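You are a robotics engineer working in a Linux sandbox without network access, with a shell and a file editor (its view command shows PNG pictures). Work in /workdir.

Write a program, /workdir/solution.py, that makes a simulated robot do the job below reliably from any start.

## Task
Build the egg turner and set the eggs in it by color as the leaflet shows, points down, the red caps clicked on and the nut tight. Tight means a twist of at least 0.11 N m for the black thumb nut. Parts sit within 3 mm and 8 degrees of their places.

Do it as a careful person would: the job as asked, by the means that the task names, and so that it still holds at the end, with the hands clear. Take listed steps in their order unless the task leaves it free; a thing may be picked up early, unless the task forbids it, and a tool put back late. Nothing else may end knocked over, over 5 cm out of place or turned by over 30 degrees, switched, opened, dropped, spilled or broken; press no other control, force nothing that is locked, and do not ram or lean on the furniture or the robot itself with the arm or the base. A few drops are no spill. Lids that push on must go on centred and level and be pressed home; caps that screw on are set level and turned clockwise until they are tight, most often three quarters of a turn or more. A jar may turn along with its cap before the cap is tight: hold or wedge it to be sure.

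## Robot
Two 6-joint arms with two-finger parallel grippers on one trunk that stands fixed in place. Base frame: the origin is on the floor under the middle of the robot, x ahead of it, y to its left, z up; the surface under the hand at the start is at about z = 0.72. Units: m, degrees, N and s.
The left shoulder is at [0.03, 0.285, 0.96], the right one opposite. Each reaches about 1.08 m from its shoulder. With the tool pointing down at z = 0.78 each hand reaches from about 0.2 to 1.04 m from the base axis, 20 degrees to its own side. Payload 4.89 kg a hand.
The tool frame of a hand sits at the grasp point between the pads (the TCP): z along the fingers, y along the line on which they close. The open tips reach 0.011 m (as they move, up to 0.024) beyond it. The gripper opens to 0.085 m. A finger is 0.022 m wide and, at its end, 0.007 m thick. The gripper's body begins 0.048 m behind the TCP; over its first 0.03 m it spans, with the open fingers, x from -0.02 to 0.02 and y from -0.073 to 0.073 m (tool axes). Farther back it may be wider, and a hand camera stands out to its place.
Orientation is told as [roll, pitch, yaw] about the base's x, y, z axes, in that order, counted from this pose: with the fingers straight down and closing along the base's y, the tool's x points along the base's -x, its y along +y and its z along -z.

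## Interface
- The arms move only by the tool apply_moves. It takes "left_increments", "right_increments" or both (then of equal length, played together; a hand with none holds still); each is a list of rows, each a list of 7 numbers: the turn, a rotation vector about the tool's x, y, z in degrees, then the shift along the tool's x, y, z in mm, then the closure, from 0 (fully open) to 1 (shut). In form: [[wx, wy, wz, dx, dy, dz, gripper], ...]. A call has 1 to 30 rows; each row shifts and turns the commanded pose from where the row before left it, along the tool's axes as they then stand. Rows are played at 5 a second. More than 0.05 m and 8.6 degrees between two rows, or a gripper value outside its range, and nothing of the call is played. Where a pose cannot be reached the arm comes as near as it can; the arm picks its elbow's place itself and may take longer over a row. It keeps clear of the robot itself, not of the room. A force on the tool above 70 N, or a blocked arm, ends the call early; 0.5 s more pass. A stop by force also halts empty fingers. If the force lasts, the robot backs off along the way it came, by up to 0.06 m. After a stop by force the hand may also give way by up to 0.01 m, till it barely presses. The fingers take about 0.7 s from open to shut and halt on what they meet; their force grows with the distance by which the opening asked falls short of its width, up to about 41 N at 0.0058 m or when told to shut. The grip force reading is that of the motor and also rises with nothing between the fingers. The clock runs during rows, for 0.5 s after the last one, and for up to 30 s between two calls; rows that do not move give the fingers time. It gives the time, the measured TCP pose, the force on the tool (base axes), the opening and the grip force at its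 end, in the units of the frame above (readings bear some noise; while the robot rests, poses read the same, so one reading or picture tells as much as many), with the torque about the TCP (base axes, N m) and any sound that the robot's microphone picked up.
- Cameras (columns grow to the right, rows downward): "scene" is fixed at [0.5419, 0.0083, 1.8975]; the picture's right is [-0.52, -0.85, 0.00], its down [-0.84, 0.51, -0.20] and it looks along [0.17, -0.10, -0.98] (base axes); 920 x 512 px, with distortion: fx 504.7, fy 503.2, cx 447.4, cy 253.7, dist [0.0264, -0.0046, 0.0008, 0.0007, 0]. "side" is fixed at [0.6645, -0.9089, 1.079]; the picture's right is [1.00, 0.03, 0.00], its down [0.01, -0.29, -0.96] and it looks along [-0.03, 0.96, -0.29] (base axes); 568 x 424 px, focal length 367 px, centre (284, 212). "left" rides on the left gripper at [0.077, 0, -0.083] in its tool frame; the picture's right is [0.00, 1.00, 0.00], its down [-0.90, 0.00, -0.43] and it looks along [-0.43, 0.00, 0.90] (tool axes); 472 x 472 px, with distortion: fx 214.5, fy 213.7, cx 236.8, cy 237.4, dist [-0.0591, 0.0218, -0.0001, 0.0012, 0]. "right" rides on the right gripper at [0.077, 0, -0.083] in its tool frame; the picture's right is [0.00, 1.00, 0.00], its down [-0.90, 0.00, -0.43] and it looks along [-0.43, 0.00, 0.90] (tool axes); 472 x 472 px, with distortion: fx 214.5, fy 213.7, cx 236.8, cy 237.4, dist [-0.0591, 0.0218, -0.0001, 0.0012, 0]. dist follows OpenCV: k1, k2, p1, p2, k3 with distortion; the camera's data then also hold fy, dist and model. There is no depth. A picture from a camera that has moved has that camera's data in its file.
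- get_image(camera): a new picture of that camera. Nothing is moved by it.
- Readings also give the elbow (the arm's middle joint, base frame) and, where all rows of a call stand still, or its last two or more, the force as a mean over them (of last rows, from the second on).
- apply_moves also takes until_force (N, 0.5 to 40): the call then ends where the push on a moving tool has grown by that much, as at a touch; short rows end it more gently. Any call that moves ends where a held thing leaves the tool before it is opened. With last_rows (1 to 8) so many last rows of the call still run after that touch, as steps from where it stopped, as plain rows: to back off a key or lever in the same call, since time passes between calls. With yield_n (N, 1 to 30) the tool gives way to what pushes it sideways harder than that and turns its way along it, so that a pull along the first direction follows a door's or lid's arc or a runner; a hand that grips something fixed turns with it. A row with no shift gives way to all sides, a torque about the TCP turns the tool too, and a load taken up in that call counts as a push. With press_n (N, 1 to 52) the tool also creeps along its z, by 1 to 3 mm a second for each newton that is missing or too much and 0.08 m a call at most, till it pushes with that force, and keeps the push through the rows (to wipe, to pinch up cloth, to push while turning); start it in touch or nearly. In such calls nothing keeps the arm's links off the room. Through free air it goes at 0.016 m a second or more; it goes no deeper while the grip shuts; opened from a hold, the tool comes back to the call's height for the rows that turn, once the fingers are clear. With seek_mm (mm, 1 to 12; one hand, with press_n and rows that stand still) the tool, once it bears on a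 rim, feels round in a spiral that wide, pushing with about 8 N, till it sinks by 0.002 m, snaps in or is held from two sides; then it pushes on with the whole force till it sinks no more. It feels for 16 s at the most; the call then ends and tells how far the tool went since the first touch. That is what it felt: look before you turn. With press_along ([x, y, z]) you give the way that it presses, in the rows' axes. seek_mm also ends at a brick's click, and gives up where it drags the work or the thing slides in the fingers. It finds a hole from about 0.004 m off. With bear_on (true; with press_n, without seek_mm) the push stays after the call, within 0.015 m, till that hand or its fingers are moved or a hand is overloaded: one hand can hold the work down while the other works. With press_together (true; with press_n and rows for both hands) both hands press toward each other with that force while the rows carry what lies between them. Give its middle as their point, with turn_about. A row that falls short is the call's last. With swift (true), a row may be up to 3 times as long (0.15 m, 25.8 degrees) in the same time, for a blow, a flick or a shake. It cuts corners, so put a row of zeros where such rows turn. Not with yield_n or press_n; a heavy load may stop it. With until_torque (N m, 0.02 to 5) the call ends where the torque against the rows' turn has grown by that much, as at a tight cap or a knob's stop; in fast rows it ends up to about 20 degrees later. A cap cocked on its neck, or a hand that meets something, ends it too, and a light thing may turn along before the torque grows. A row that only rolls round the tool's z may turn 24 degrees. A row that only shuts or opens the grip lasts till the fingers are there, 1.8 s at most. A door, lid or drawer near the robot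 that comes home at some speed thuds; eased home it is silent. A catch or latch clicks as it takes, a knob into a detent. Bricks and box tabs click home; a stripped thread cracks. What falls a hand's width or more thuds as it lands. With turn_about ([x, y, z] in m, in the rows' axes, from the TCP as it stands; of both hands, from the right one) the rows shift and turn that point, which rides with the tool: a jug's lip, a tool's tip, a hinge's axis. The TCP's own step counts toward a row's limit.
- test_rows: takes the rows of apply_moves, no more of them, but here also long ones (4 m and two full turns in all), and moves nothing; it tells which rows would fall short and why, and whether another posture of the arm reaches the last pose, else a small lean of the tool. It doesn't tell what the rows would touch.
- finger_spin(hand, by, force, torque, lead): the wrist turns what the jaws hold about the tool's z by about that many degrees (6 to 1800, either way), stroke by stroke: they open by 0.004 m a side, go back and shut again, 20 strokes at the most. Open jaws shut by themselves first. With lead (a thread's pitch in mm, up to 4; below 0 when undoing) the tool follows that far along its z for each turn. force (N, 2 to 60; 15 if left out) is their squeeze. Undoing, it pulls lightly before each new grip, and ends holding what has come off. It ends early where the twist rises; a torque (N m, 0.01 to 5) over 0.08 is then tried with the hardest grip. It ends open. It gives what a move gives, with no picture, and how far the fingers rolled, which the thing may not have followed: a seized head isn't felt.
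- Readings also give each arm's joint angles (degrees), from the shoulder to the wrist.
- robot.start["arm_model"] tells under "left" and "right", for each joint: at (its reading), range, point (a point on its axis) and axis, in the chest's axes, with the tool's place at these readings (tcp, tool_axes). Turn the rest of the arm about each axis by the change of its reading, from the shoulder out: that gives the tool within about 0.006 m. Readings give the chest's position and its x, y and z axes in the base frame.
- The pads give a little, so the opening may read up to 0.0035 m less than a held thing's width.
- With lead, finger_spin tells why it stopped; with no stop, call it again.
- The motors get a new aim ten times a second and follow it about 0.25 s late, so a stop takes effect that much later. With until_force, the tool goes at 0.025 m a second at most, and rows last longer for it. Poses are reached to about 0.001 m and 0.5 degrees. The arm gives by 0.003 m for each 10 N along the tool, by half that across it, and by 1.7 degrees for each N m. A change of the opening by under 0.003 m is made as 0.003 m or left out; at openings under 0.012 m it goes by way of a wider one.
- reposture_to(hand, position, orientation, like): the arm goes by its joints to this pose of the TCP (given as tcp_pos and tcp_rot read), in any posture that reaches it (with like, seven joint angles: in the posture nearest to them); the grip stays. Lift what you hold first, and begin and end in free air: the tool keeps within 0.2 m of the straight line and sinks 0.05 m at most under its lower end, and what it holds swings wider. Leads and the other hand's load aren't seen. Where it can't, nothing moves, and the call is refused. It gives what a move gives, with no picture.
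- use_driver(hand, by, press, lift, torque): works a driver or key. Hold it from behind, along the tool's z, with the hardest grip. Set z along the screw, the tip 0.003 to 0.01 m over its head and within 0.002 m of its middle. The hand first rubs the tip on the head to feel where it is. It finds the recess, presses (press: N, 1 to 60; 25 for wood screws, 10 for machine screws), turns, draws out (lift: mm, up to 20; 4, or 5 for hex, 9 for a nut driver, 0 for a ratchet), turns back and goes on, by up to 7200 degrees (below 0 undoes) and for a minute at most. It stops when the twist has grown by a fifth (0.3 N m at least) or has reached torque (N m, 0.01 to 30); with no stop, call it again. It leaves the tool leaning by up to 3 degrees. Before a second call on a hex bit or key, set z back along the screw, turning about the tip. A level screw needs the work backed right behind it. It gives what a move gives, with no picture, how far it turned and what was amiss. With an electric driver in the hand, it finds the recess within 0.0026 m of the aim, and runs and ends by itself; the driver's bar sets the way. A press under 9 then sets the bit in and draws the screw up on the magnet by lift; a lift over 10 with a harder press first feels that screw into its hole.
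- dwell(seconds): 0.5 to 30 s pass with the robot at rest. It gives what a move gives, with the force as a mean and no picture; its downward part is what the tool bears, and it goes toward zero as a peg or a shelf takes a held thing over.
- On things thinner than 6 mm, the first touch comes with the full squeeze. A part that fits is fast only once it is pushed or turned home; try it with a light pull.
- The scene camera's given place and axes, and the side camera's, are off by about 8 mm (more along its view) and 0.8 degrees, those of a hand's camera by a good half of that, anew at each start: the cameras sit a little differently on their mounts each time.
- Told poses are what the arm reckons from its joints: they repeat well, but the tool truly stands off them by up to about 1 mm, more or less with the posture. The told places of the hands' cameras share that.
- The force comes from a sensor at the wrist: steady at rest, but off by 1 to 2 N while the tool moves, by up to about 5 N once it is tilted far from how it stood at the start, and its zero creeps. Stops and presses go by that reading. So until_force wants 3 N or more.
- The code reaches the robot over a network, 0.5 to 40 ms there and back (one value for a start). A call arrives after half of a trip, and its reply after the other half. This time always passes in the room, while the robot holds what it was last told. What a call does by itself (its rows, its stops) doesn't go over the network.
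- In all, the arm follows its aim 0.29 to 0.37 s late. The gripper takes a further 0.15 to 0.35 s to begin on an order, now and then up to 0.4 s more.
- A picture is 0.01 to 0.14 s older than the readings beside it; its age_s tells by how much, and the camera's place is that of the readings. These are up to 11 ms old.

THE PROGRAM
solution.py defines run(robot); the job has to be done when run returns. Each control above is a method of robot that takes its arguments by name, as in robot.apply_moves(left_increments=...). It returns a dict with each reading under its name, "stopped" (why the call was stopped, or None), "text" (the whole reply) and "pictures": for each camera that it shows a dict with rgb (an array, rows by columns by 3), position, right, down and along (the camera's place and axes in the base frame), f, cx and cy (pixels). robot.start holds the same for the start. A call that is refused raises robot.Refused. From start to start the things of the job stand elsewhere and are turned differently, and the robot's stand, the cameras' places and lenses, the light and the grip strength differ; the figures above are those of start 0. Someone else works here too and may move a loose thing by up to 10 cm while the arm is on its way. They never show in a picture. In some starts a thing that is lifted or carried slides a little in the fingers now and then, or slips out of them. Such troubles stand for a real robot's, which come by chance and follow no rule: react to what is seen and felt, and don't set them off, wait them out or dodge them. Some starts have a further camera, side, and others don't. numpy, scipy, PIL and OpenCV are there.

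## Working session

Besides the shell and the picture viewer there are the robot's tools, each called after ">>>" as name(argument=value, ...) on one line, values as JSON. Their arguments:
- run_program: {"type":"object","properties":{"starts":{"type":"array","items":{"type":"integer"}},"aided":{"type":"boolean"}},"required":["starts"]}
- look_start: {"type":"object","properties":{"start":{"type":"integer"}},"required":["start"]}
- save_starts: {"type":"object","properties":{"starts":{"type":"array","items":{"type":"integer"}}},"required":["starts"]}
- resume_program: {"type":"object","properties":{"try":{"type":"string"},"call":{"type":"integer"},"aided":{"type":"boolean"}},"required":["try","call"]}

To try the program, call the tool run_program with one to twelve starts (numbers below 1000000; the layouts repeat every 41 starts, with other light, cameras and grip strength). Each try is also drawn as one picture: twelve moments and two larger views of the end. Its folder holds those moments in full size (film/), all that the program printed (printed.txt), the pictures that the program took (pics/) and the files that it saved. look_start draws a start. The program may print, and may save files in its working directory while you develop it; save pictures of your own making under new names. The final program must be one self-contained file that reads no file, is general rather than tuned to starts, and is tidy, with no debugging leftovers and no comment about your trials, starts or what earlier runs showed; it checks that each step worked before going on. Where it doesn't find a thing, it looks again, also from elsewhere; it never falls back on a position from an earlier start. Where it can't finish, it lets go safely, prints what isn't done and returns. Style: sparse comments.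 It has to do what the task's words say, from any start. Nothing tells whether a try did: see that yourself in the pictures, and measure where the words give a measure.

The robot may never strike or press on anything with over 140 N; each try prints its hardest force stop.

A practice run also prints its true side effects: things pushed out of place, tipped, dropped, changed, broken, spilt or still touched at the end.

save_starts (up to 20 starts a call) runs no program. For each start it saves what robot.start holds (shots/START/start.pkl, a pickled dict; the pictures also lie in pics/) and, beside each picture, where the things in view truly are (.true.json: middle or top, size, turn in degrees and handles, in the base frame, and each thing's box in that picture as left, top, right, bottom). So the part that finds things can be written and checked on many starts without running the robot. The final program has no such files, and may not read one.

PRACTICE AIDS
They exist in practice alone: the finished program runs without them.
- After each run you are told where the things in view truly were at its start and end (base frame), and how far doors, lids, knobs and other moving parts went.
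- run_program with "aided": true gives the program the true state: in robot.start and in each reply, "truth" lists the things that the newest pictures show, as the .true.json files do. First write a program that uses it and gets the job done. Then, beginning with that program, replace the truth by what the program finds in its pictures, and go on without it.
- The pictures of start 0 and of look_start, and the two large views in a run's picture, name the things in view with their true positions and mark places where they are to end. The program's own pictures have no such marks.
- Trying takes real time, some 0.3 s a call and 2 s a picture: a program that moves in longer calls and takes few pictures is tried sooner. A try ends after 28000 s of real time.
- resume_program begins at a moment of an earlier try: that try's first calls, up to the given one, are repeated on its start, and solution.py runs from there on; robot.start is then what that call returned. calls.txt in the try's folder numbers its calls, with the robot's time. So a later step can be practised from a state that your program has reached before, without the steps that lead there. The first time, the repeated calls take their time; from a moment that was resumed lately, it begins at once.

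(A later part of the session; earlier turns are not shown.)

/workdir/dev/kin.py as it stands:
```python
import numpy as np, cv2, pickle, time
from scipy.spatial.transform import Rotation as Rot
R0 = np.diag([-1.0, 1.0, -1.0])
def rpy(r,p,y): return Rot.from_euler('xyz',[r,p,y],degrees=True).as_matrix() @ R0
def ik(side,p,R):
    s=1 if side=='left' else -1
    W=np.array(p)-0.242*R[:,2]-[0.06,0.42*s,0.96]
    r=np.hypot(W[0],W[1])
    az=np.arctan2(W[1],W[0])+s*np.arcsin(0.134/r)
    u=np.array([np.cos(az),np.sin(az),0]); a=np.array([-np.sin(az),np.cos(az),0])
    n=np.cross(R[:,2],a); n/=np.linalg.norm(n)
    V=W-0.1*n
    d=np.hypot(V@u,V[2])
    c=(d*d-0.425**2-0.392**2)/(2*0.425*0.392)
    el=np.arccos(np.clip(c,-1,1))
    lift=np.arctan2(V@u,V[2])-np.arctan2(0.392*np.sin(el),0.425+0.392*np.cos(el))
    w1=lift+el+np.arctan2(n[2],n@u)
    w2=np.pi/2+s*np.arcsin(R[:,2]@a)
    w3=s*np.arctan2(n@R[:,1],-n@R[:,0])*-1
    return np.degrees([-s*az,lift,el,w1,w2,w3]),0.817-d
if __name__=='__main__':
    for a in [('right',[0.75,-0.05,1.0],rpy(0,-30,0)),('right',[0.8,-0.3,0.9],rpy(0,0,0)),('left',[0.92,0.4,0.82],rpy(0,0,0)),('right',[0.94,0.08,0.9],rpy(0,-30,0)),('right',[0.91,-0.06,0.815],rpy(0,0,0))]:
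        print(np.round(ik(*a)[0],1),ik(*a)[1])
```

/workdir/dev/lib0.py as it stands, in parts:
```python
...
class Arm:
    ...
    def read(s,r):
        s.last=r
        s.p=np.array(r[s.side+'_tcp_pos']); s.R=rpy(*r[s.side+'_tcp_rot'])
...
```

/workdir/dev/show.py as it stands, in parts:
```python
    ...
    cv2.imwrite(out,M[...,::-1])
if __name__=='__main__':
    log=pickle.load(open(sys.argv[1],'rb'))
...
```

View /tmp/a.png

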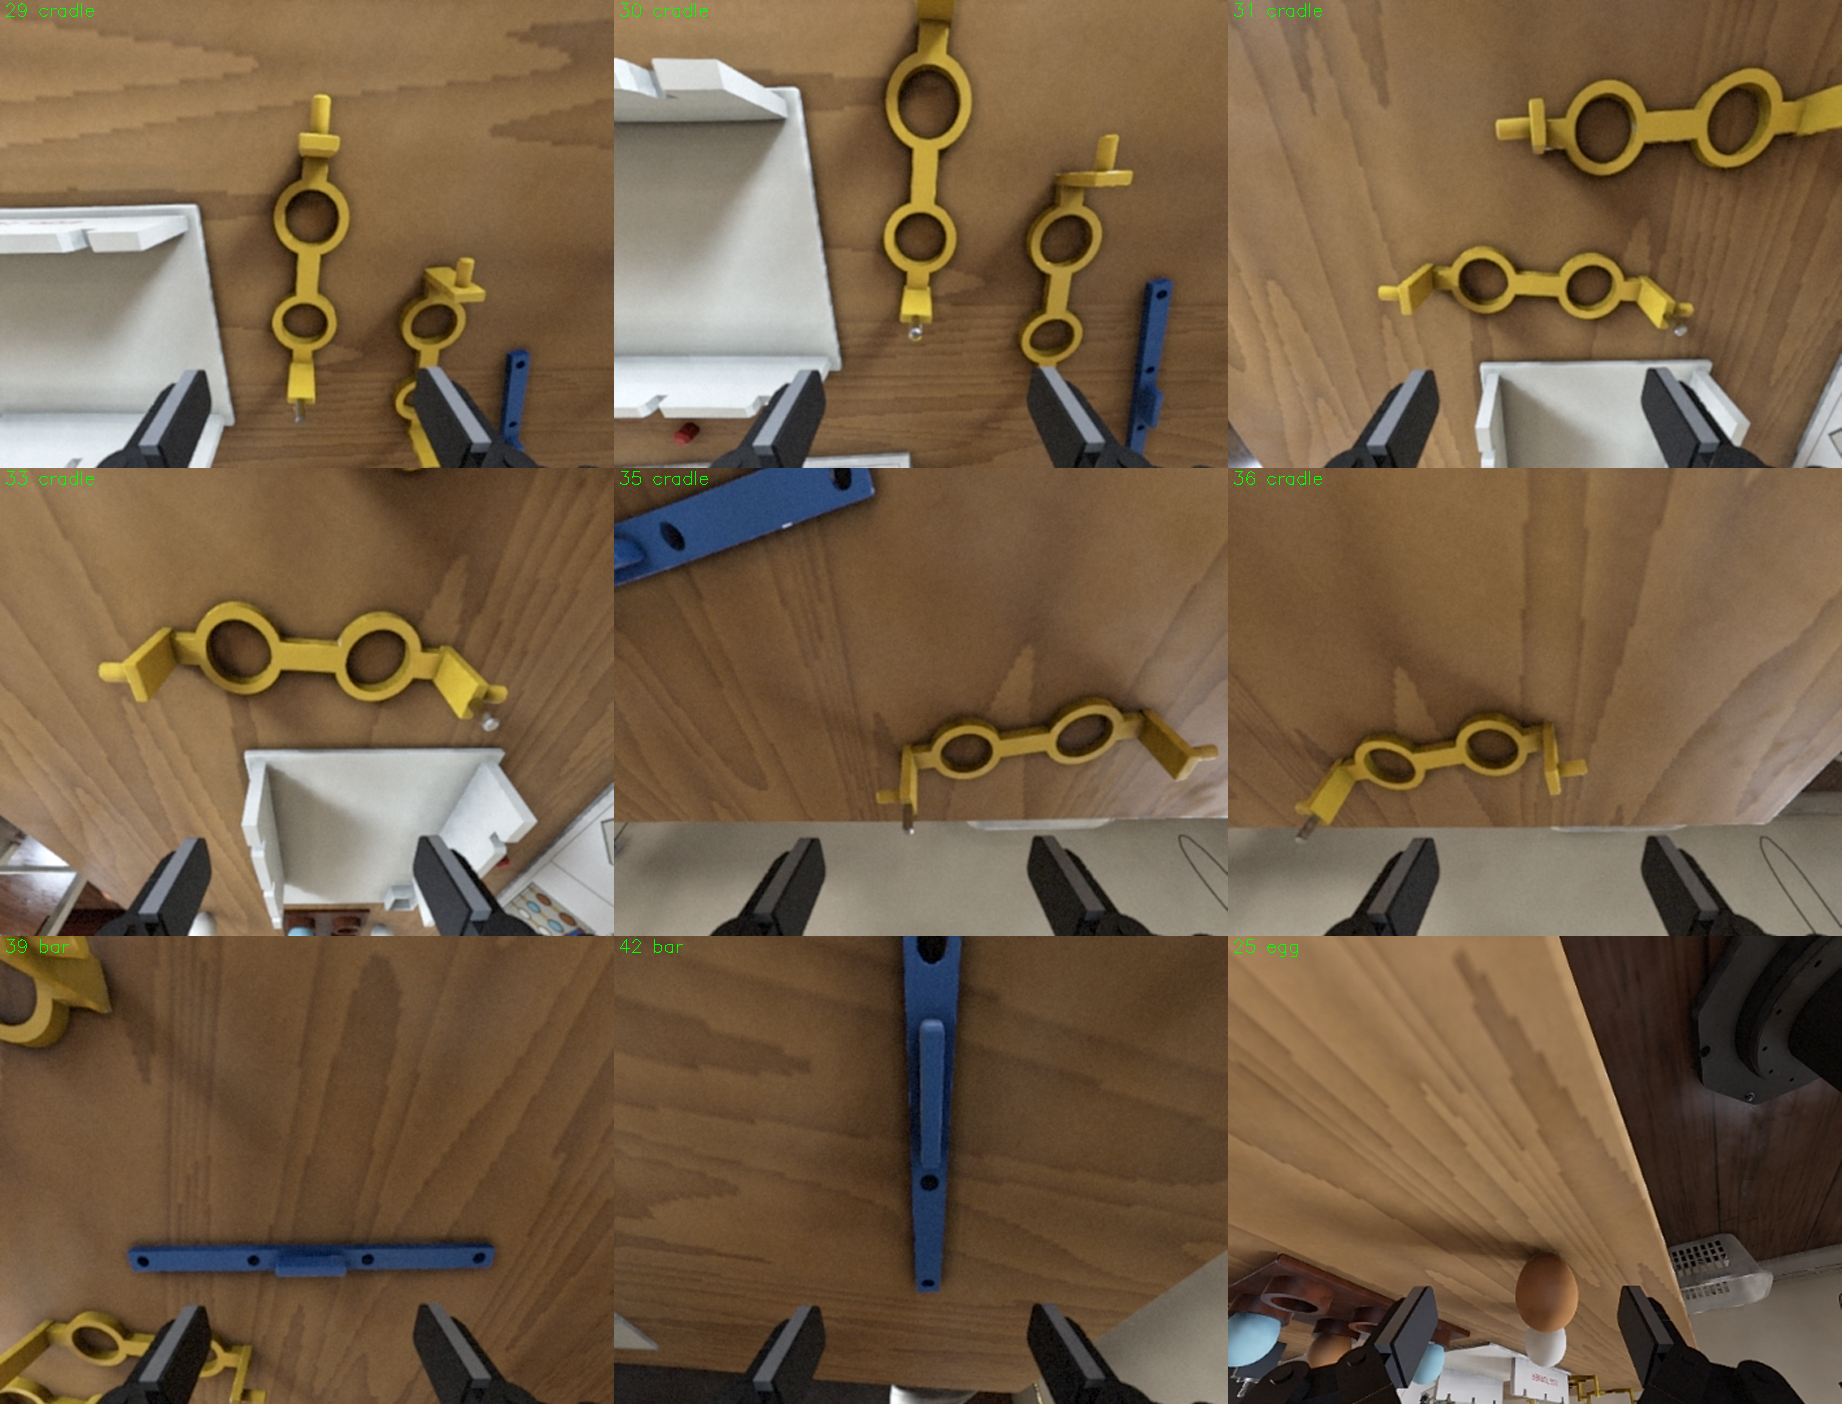

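```bash
cd /workdir; cat > dev/t1.py <<'E'
import pickle,numpy as np,sys,json,cv2
sys.path.insert(0,'dev')
from kin import *
np.set_printoptions(precision=2,suppress=True,linewidth=200)
def mount(pic,r,side):
    R=rpy(*r[side+'_tcp_rot']);p=np.array(r[side+'_tcp_pos'])
    C=np.array([pic['right'],pic['down'],pic['along']]).T
    return np.r_[R.T@(pic['position']-p)*1000,Rot.from_matrix(R.T@C).as_euler('xyz',degrees=True)]
log=pickle.load(open('runs/004_start0/log.pkl','rb'))
for side in('left','right'):
    m=np.array([mount(l['pic'],l['read'],side) for l in log if l['side']==side]);print(side,m.mean(0),m.std(0))
for s in range(8):
    st=pickle.load(open(f'shots/{s}/start.pkl','rb'))
    print(s,mount(st['pictures']['left'],st,'left'),mount(st['pictures']['right'],st,'right'),[ (st['pictures'][k]['cx'],st['pictures'][k]['dist'][0]) for k in('left','right')])
ims=[]
for s in range(40):
    st=pickle.load(open(f'shots/{s}/start.pkl','rb'))
    ims.append(cv2.resize(st['pictures']['right' if s%2 else 'left']['rgb'],(230,230),interpolation=cv2.INTER_AREA))
cv2.imwrite('/tmp/a.png',np.vstack([np.hstack(ims[i:i+8]) for i in range(0,40,8)])[...,::-1])
E
python3 dev/t1.py
```

```text
left [ 76.75  -0.17 -83.39 -25.52  -0.01  90.07] [0.28 0.28 0.13 0.08 0.07 0.04]
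right [ 77.01  -0.11 -82.53 -25.5   -0.02  90.07] [0.7  0.36 0.2  0.08 0.06 0.04]
0 [ 76.7   -0.6  -83.5  -25.57   0.01  90.09] [ 76.04   0.2  -82.87 -25.59  -0.04  90.08] [(236.8, np.float64(-0.0591)), (236.8, np.float64(-0.0591))]
1 [ 76.55  -0.35 -83.17 -25.52  -0.03  89.99] [ 76.1   -0.17 -82.7  -25.51  -0.04  89.98] [(236.8, np.float64(-0.0591)), (236.8, np.float64(-0.0591))]
2 [ 76.7    0.5  -83.3  -25.48   0.07  90.07] [ 77.9    0.4  -82.6  -25.51   0.1   90.06] [(236.8, np.float64(-0.0591)), (236.8, np.float64(-0.0591))]
3 [ 77.1    0.4  -83.2  -25.5   -0.11  90.  ] [ 77.46  -0.56 -83.04 -25.43  -0.1   90.05] [(236.8, np.float64(-0.0591)), (236.8, np.float64(-0.0591))]
4 [ 76.5    0.1  -83.3  -25.38  -0.1   90.05] [ 76.5    0.94 -82.7  -25.46  -0.06  90.1 ] [(236.8, np.float64(-0.0591)), (236.8, np.float64(-0.0591))]
5 [ 76.1   -0.07 -83.3  -25.46  -0.02  90.06] [ 76.35   0.64 -82.74 -25.44   0.04  90.  ] [(236.8, np.float64(-0.0591)), (236.8, np.float64(-0.0591))]
6 [ 77.5   -0.1  -83.4  -25.52  -0.03  89.98] [ 76.6   -0.7  -82.8  -25.46  -0.02  89.94] [(236.8, np.float64(-0.0591)), (236.8, np.float64(-0.0591))]
7 [ 76.3    0.6  -83.2  -25.53  -0.09  90.03] [ 77.56   0.66 -82.74 -25.53  -0.11  89.98] [(236.8, np.float64(-0.0591)), (236.8, np.float64(-0.0591))]
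```

View /tmp/a.png

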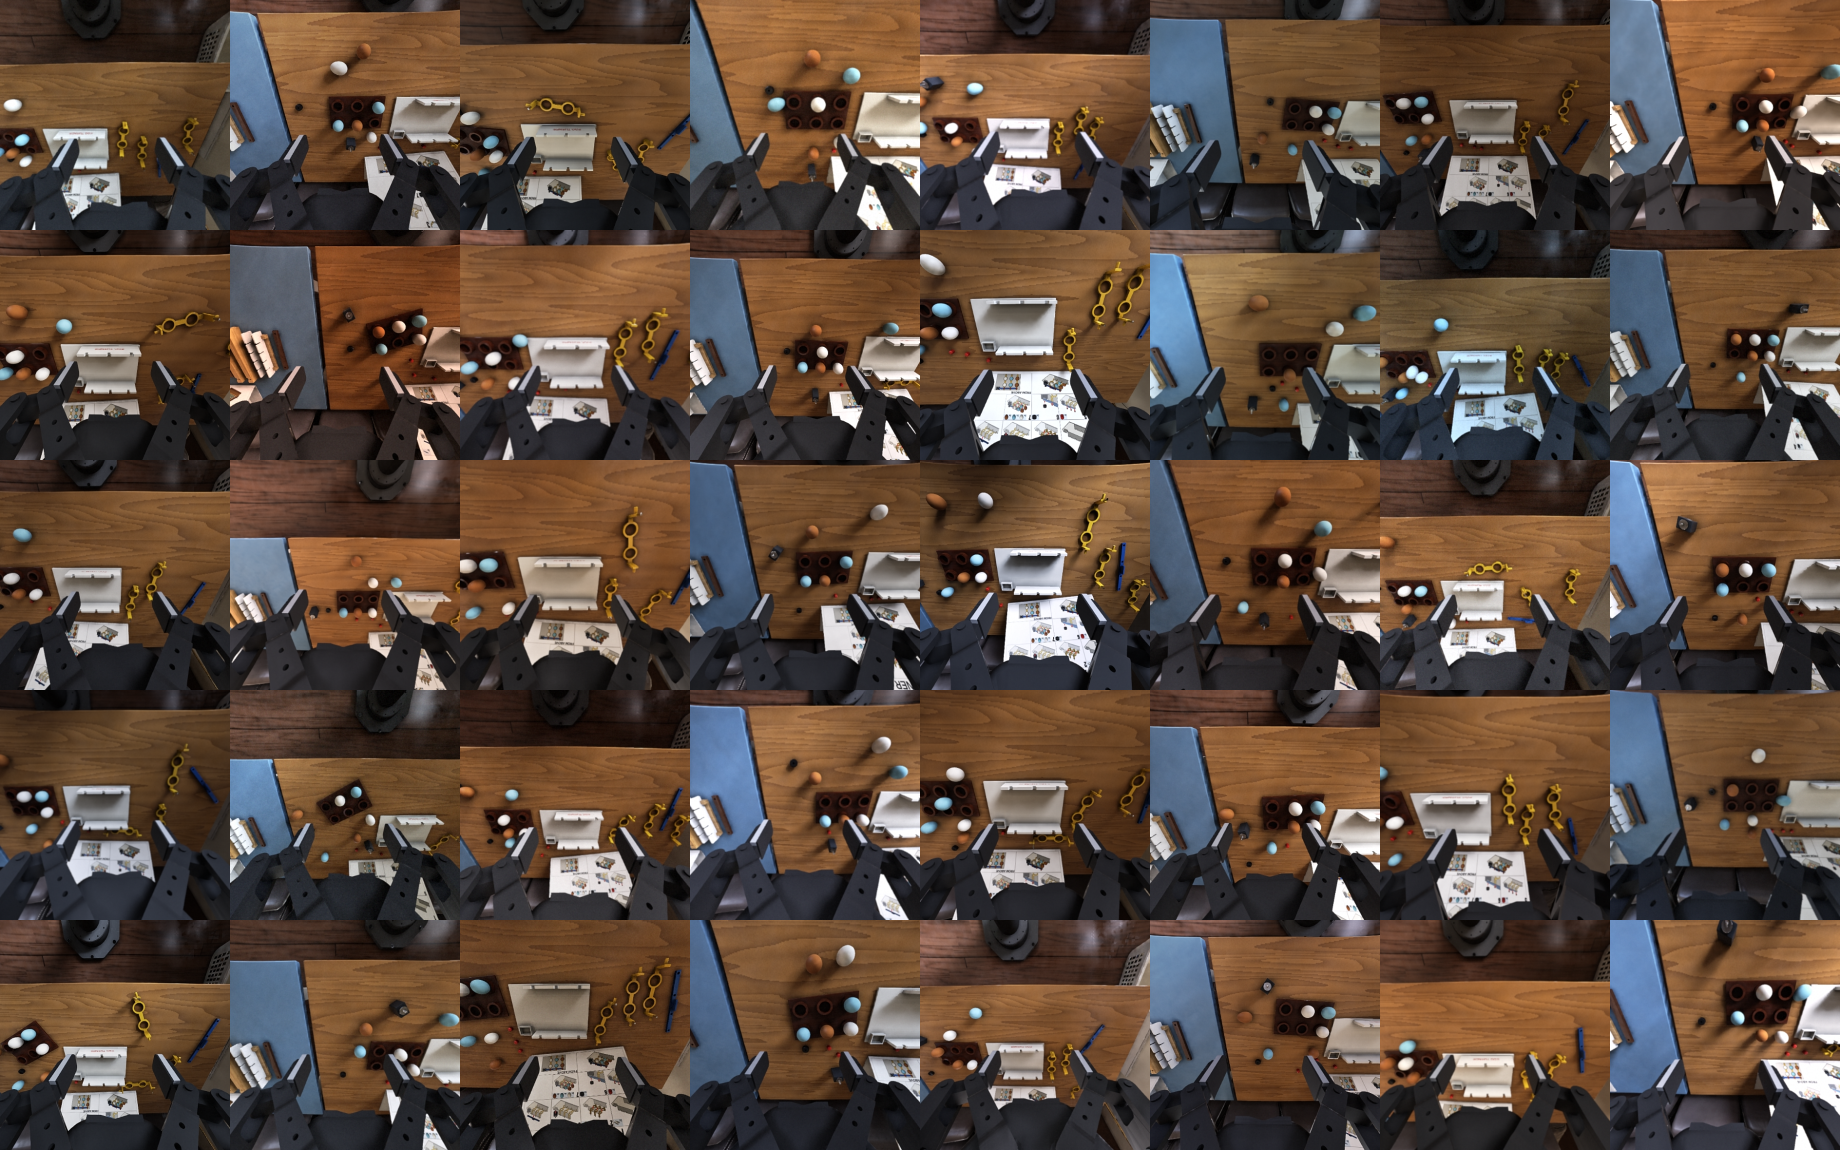

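```bash
cd /workdir; cat > dev/t2.py <<'E'
import pickle,numpy as np,sys,json,cv2
sys.path.insert(0,'dev')
from kin import *
np.set_printoptions(precision=2,suppress=True,linewidth=200)
log=pickle.load(open('runs/004_start0/log.pkl','rb'))
M=Rot.from_euler('xyz',[-25.5,0,90],degrees=True).as_matrix()
for i,l in enumerate(log):
    if l['tag']=='grip' or 11<=i<=14: continue
    side=l['side'];pic=l['pic'];r=l['read']
    C=np.array([pic['right'],pic['down'],pic['along']]).T
    R=C@M.T
    p=pic['position']*1000-R@[77,0,-83]
    print(i,side[0],np.round(r[side+'_tcp_pos'],3),r[side+'_tcp_rot'],p-np.array(r[side+'_tcp_pos'])*1000,np.degrees(Rot.from_matrix(R@rpy(*r[side+'_tcp_rot']).T).as_rotvec()))
E
python3 dev/t2.py | awk 'NR<=14 || NR>=30'
```

```text
0 r [ 0.76 -0.02  0.9 ] [-0.1, 0.1, 0.0] [ 0.94  0.17 -0.37] [ 0.04 -0.12 -0.1 ]
1 r [ 0.76 -0.02  0.9 ] [0.1, 0.1, 59.9] [ 0.93  0.18 -0.17] [-0.   -0.12 -0.12]
2 r [ 0.76 -0.02  0.9 ] [-0.1, 0.1, 120.1] [ 0.82  0.3  -0.41] [ 0.01 -0.13 -0.03]
3 r [ 0.76 -0.02  0.9 ] [0.0, 0.2, -164.2] [ 0.85 -0.07 -0.12] [-0.02 -0.12 -0.03]
4 r [ 0.76 -0.02  0.9 ] [0.0, 0.2, -164.2] [ 0.86  0.4  -0.35] [-0.02 -0.14 -0.08]
5 r [ 0.76 -0.02  0.9 ] [0.4, 0.6, -164.2] [ 1.08  0.3  -0.58] [-0.02 -0.07 -0.09]
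15 r [ 0.84 -0.11  0.81] [0.2, 0.0, 90.2] [ 1.28  0.02 -0.48] [ 0.01 -0.08 -0.1 ]
16 r [ 0.76 -0.03  0.82] [0.1, -14.8, 90.1] [ 0.99  0.27 -0.56] [ 0.01 -0.14 -0.1 ]
17 r [ 1.   -0.29  0.83] [0.1, -25.1, -0.3] [0.82 0.09 0.11] [-0.02 -0.11 -0.1 ]
18 r [ 1.05 -0.29  0.85] [0.0, -34.8, -0.3] [ 0.83 -0.18  0.03] [-0.01 -0.07 -0.05]
19 r [ 0.97 -0.29  0.78] [0.1, -30.3, 0.2] [ 1.13  0.02 -0.18] [ 0.01 -0.12 -0.  ]
20 r [ 0.96 -0.33  0.8 ] [0.0, -29.6, 39.9] [ 1.    0.19 -0.21] [-0.01 -0.1  -0.1 ]
21 r [ 0.93 -0.38  0.77] [0.1, -20.3, 0.0] [ 1.07  0.33 -0.34] [ 0.04 -0.05 -0.09]
22 r [ 0.89 -0.41  0.78] [0.0, -15.0, 60.1] [ 1.09 -0.15 -0.35] [ 0.01 -0.1  -0.07]
38 l [0.92 0.41 0.8 ] [0.2, 0.1, -0.1] [ 0.31 -0.58  0.5 ] [ 0.   -0.1  -0.11]
39 l [0.92 0.41 0.8 ] [-0.1, -0.1, -77.2] [ 0.47 -0.79  0.55] [ 0.01 -0.09 -0.09]
40 l [0.91 0.41 0.88] [-0.2, 0.2, -166.7] [ 0.12 -0.52  0.1 ] [-0.02 -0.18 -0.07]
41 l [0.86 0.39 0.81] [-0.2, -19.7, 13.3] [ 0.42 -0.39  0.7 ] [ 0.03 -0.05 -0.09]
42 l [0.99 0.42 0.78] [-0.1, -20.1, 12.8] [ 0.17 -0.74  0.49] [ 0.01 -0.09 -0.09]
43 l [0.5  0.55 1.05] [0.0, 0.1, 0.0] [ 0.62 -0.35  0.54] [ 0.01 -0.05 -0.12]
44 l [0.76 0.04 0.9 ] [0.0, 0.1, 0.0] [ 0.42 -0.43  0.42] [ 0.01 -0.04 -0.11]
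45 l [0.76 0.04 0.9 ] [0.1, 0.1, 60.1] [ 0.46 -0.48  0.23] [-0.02 -0.13 -0.07]
46 l [0.76 0.04 0.9 ] [-0.2, 0.3, 119.8] [ 0.17 -0.42  0.11] [-0.03 -0.09 -0.04]
47 l [0.76 0.04 0.9 ] [0.1, 0.1, -59.7] [ 0.25 -0.5   0.59] [-0.04 -0.11 -0.09]
48 l [0.76 0.04 0.9 ] [0.0, 0.0, -120.1] [-0.03 -0.6   0.47] [ 0.03 -0.15 -0.11]
49 l [0.76 0.04 0.9 ] [0.2, 0.0, -0.1] [ 0.31 -0.4   0.4 ] [-0.03 -0.08 -0.08]
```

```bash
cd /workdir; mkdir -p src; cat > src/a_geometry.py <<'E'
"""Builds the egg turner as its leaflet shows and sets the eggs in it. Lengths are in mm, angles in degrees."""
import itertools

import cv2
import numpy as np
from scipy import ndimage
from scipy.spatial.transform import Rotation

TABLE = 720.0
X, Y, Z = np.eye(3)


# ---------------------------------------------------------------- geometry

def norm(v):
    return np.linalg.norm(v, axis=-1)


def unit(v):
    v = np.asarray(v, float)
    return v / np.maximum(norm(v), 1e-12)[..., None]


def turn(vector):
    return cv2.Rodrigues(np.radians(np.asarray(vector, float)))[0]


def turn_of(R):
    return np.degrees(Rotation.from_matrix(R).as_rotvec())


def swing(a, b):
    """The shortest turn that takes direction a to direction b, as a rotation vector."""
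    axis = np.cross(a, b)
    if norm(axis) < 1e-9:
        axis = np.cross(a, X if abs(a[0]) < 0.9 else Y)
    return unit(axis) * angle(a, b)


def angle(a, b):
    return np.degrees(np.arccos(np.clip(unit(a) @ unit(b), -1, 1)))


def wrap(a):
    return (a + 180.0) % 360.0 - 180.0


def pose(p=(0, 0, 0), R=None):
    T = np.eye(4)
    T[:3, 3] = p
    if R is not None:
        T[:3, :3] = R
    return T


def flat(x, y, z=TABLE, yaw=0.0):
    return pose((x, y, z), turn(Z * yaw))


def yaw_of(T):
    return np.degrees(np.arctan2(T[1, 0], T[0, 0]))


def inv(T):
    return pose(-T[:3, :3].T @ T[:3, 3], T[:3, :3].T)


def apply(T, P):
    return np.asarray(P, float) @ T[:3, :3].T + T[:3, 3]


def shifted(T, by):
    return pose(T[:3, 3] + by, T[:3, :3])


def twist(v):
    return pose(v[:3], turn(v[3:]))


def line(a, b, step):
    a, b = np.asarray(a, float), np.asarray(b, float)
    n = max(2, int(norm(b - a) / step + 0.37))
    return a + np.outer((np.arange(n) + 0.5) / n, b - a), np.tile(unit(b - a), (n, 1))


def circle(centre, radius, step):
    n = max(12, int(2 * np.pi * radius / step + 0.37))
    a = (np.arange(n) + 0.5) * 2 * np.pi / n
    out = np.stack([np.cos(a), np.sin(a), 0 * a], 1)
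    return np.asarray(centre, float) + radius * out, np.cross(Z, out)


def joined(pairs):
    return tuple(np.concatenate(column) for column in zip(*pairs))


def slab(o, d, lo, hi):
    d = np.where(np.abs(d) < 1e-9, 1e-9, d)
    a, b = (lo - o) / d, (hi - o) / d
    return np.minimum(a, b), np.maximum(a, b)


def round_span(o, D):
    """Where rays from o enter and leave the unit circle or sphere."""
    a, b = np.maximum((D * D).sum(1), 1e-12), D @ o
    root = b * b - a * (o @ o - 1)
    half = np.sqrt(np.maximum(root, 0))
    return np.where(root > 0, (-b - half) / a, np.inf), np.where(root > 0, (-b + half) / a, -np.inf)


class Box:
    def __init__(self, x, y, z, at=None):
        self.lo, self.hi = np.sort(np.array([x, y, z], float), 1).T
        self.at = np.eye(4) if at is None else at

    def hit(self, o, D):
        near, far = slab(o, D, self.lo, self.hi)
        t = near.max(1)
        return np.where((t < far.min(1)) & (t > 0), t, np.inf), np.eye(3)[near.argmax(1)]

    def edges(self, step):
        out = []
        for k in range(3):
            for u, v in itertools.product((self.lo, self.hi), repeat=2):
                a = self.lo.copy()
                a[k - 1], a[k - 2] = u[k - 1], v[k - 2]
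                b = a.copy()
                b[k] = self.hi[k]
                out.append(line(a, b, step))
        return out

    def outline(self, eye, step):
        return []

    def distance(self, P):
        q = np.maximum(self.lo - P, P - self.hi)
        return norm(np.maximum(q, 0)) + np.minimum(q.max(1), 0)


class Tube:
    def __init__(self, radius, z, at=None, bore=0.0):
        self.radius, self.z, self.bore = radius, sorted(z), bore
        self.at = np.eye(4) if at is None else at

    def hit(self, o, D):
        a, b = slab(o[2], D[:, 2], *self.z)
        c, d = round_span(o[:2] / self.radius, D[:, :2] / self.radius)
        t, end = np.maximum(a, c), np.minimum(b, d)
        if self.bore:
            e, f = round_span(o[:2] / self.bore, D[:, :2] / self.bore)
            t = np.where((t > e) & (t < f), f, t)
        t = np.where((t < end) & (t > 0), t, np.inf)
        side = unit((o + D * np.minimum(t, 1e5)[:, None]) * (1, 1, 0))
        return t, np.where((t == a)[:, None], Z, side)

    def edges(self, step):
        return [circle(Z * z, r, step) for z in self.z for r in (self.radius, self.bore) if r]

    def outline(self, eye, step):
        spread = np.arccos(min(1.0, self.radius / max(norm(eye[:2]), 1e-6)))
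        spots = [self.radius * np.array([np.cos(a), np.sin(a)])
                 for a in np.arctan2(eye[1], eye[0]) + np.array([spread, -spread])]
        return [line([*s, self.z[0]], [*s, self.z[1]], step) for s in spots]

    def distance(self, P):
        r = norm(P[:, :2])
        across = np.maximum(r - self.radius, self.bore - r) if self.bore else r - self.radius
        q = np.stack([across, np.maximum(self.z[0] - P[:, 2], P[:, 2] - self.z[1])], 1)
        return norm(np.maximum(q, 0)) + np.minimum(q.max(1), 0)


class Ovoid:
    """An egg about its middle, with its point toward -z."""

    def __init__(self, radius, half, taper):
        self.axes, self.taper, self.at = np.array([radius, radius, half]), taper, np.eye(4)

    def surface(self, S):
        P = S * self.axes
        P[:, :2] *= 1 + self.taper * S[:, 2:]
        return P

    def hit(self, o, D):
        t = round_span(o / self.axes, D / self.axes)[0]
        return np.where(t > 0, t, np.inf), unit(o + D * np.minimum(t, 1e5)[:, None])

    def edges(self, step):
        return []

    def outline(self, eye, step):
        return []

    def rim(self, eye, count=72):
        """Points of the outline as seen from eye, with the outward normals there."""
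        w = unit(eye / self.axes)
        around = circle((0, 0, 0), 1.0, 2 * np.pi / count)[0] @ turn(swing(Z, w)).T
        low, high = np.full(count, -0.6), np.full(count, 1.3)
        for _ in range(11):
            mid = (low + high) / 2
            S = around * np.cos(mid)[:, None] + np.outer(np.sin(mid), w)
            P, k = self.surface(S), 1 + self.taper * S[:, 2]
            N = S / self.axes
            N[:, :2] /= k[:, None]
            N[:, 2] -= (1 - S[:, 2] ** 2) * self.taper / (k * self.axes[2])
            facing = ((eye - P) * N).sum(1) > 0
            low, high = np.where(facing, low, mid), np.where(facing, mid, high)
        return P, unit(N)

    def distance(self, P):
        k = 1 + self.taper * np.clip(P[:, 2:] / self.axes[2], -1, 1)
        S = np.hstack([P[:, :2] / k, P[:, 2:]]) / self.axes
        r = np.maximum(norm(S), 1e-6)
        return r * (r - 1) / np.maximum(norm(S / self.axes), 1e-9)


class Shape:
    """A body made of solids. Marks are edges on its surface that no solid has, such as holes."""

    def __init__(self, solids, marks=(), step=2.0):
        self.solids, self.step = solids, step
        self.backs = [inv(s.at) for s in solids]
        pairs = [(apply(s.at, P), T @ s.at[:3, :3].T) for s in solids for P, T in s.edges(step)]
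        self.round = solids[0] if isinstance(solids[0], Ovoid) else None
        if self.round:
            self.points = self.round.surface(unit(np.random.default_rng(0).normal(size=(300, 3))))
        else:
            self.points, self.tangents = joined(pairs + list(marks))
            self.marked = np.arange(len(self.points)) >= sum(len(P) for P, _ in pairs)
        self.centre = (self.points.min(0) + self.points.max(0)) / 2
        self.radius = norm(self.points - self.centre).max() + 1

    def hit(self, o, D):
        best, normal = np.full(len(D), np.inf), np.zeros_like(D)
        for solid, back in zip(self.solids, self.backs):
            t, n = solid.hit(apply(back, o), D @ back[:3, :3].T)
            nearer = t < best
            best[nearer], normal[nearer] = t[nearer], n[nearer] @ back[:3, :3]
        return best, normal

    def distance(self, P):
        return np.min([s.distance(apply(b, P)) for s, b in zip(self.solids, self.backs)], 0)

    def samples(self, eye):
        """All edge points that may show from eye, with the direction across each edge."""
        if self.round:
            return self.round.rim(eye)
        pairs = [(apply(s.at, P), T @ s.at[:3, :3].T) for s, b in zip(self.solids, self.backs)
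                 for P, T in s.outline(apply(b, eye), self.step)]
        P, T = joined([(self.points, self.tangents)] + pairs)
        return P, unit(np.cross(T, P - eye))

    def edges(self, eye):
        """The edge points seen from eye: index, point, outward direction, whether on the outline."""
        P, M = self.samples(eye)
        if self.round:
            return np.arange(len(P)), P, M, np.ones(len(P), bool)
        far = norm(P - eye)
        (ta, na), (tb, nb) = (self.hit(eye, unit(P + 0.1 * s * M - eye)) for s in (1, -1))
        nearest = np.minimum(ta, tb)
        marked = np.r_[self.marked, np.zeros(len(P) - len(self.marked), bool)]
        outer = np.isinf(ta) != np.isinf(tb)
        crease = (np.abs((na * nb).sum(1)) < 0.8) | (np.maximum(ta, tb) > far + 4)
        seen = (nearest > far - 0.8) & (nearest < far + 4) & (outer | crease | marked)
        M = np.where((ta < tb)[:, None], -M, M)
        return np.flatnonzero(seen), P[seen], M[seen], outer[seen]
E
cat > src/c_vision.py <<'E'


# ---------------------------------------------------------------- pictures

class View:
    def __init__(self, picture, camera=None):
        self.rgb = np.asarray(picture["rgb"])
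        self.image = self.rgb.astype(np.float32)
        self.size = np.array(self.rgb.shape[1::-1])
        axes = np.array([picture["right"], picture["down"], picture["along"]], float).T
        self.told = pose(1000 * np.array(picture["position"]), Rotation.from_matrix(axes).as_matrix())
        self.f = np.array([picture["f"], picture.get("fy", picture["f"])], float)
        self.c = np.array([picture["cx"], picture["cy"]], float) - 0.5
        self.dist = np.array(picture.get("dist", np.zeros(5)), float)
        self.camera = camera

    @property
    def at(self):
        return self.told @ self.camera.fix

    def pixels(self, P):
        """Pixels of points given in the camera's frame."""
        q = P[:, :2] / np.maximum(P[:, 2:], 1e-3)
        x, y = q.T
        k1, k2, p1, p2, k3 = self.dist
        r = np.minimum(x * x + y * y, 4.0)
        gain = 1 + r * (k1 + r * (k2 + r * k3))
        bent = np.stack([x * gain + 2 * p1 * x * y + p2 * (r + 2 * x * x),
                         y * gain + 2 * p2 * x * y + p1 * (r + 2 * y * y)], 1)
        return bent * self.f + self.c

    def project(self, P):
        return self.pixels(apply(inv(self.at), np.atleast_2d(P)))

    def rays(self, uv):
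        K = np.array([[self.f[0], 0, self.c[0]], [0, self.f[1], self.c[1]], [0, 0, 1]])
        q = cv2.undistortPoints(np.asarray(uv, float).reshape(-1, 1, 2), K, self.dist)[:, 0]
        return unit(np.c_[q, np.ones(len(q))]) @ self.at[:3, :3].T

    def at_height(self, uv, z):
        eye, D = self.at[:3, 3], self.rays(uv)
        return eye + D * ((z - eye[2]) / np.minimum(D[:, 2], -1e-3))[:, None]

    def inside(self, uv, margin=4):
        return ((uv > margin) & (uv < self.size - 1 - margin)).all(-1)


def sample(image, uv):
    uv = np.asarray(uv, np.float32)
    grid = uv.reshape(-1, 2)
    pad = -len(grid) % 256
    grid = np.vstack([grid, np.zeros((pad, 2), np.float32)]).reshape(-1, 256, 2)
    out = cv2.remap(image, grid, None, cv2.INTER_LINEAR, borderMode=cv2.BORDER_REPLICATE)
    return out.reshape(-1, *image.shape[2:])[:uv.size // 2].reshape(*uv.shape[:-1], *image.shape[2:])
E
cat > dev/t3.py <<'E'
import pickle,sys
exec(open('src/a_geometry.py').read()); exec(open('src/c_vision.py').read())
class Cam: 
    def __init__(s): s.fix=np.eye(4)
log=pickle.load(open('runs/004_start0/log.pkl','rb'))
cams={'left':Cam(),'right':Cam()}
V=[View(l['pic'],cams[l['side']]) for l in log]
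# texture bundle: match wood texture between rectified views
def ortho(v,x0,x1,y0,y1,z,res):
    xs=np.arange(x1,x0,-res);ys=np.arange(y1,y0,-res)
    P=np.stack(np.meshgrid(xs,ys,indexing='ij'),-1).reshape(-1,2)
    uv=v.project(np.c_[P,np.full(len(P),z)]).reshape(len(xs),len(ys),2).astype(np.float32)
    return cv2.remap(v.rgb,uv,None,cv2.INTER_CUBIC)
def grid(im,x1,y1,res,st=20):
    im=(255*(im/255.)**0.7).astype(np.uint8)
    for x in range(int(x1)//st*st,int(x1-im.shape[0]*res),-st):
        r=int((x1-x)/res); cv2.line(im,(0,r),(12,r),(0,255,0)); cv2.putText(im,str(x),(14,r+4),0,0.4,(0,255,0))
    for y in range(int(y1)//st*st,int(y1-im.shape[1]*res),-st):
        c=int((y1-y)/res); cv2.line(im,(c,0),(c,12),(0,255,0)); cv2.putText(im,str(y),(c-10,24),0,0.35,(0,255,0))
    return im
if __name__=='__main__':
    ims=[grid(ortho(V[i],680,900,-160,160,z,0.4),900,160,0.4) for i,z in [(0,725),(0,783),(2,725),(2,783)]]
    cv2.imwrite('/tmp/a.png',np.vstack([np.hstack(ims[:2]),np.hstack(ims[2:])])[...,::-1])
E
python3 dev/t3.py
```

```text
(no output)
```

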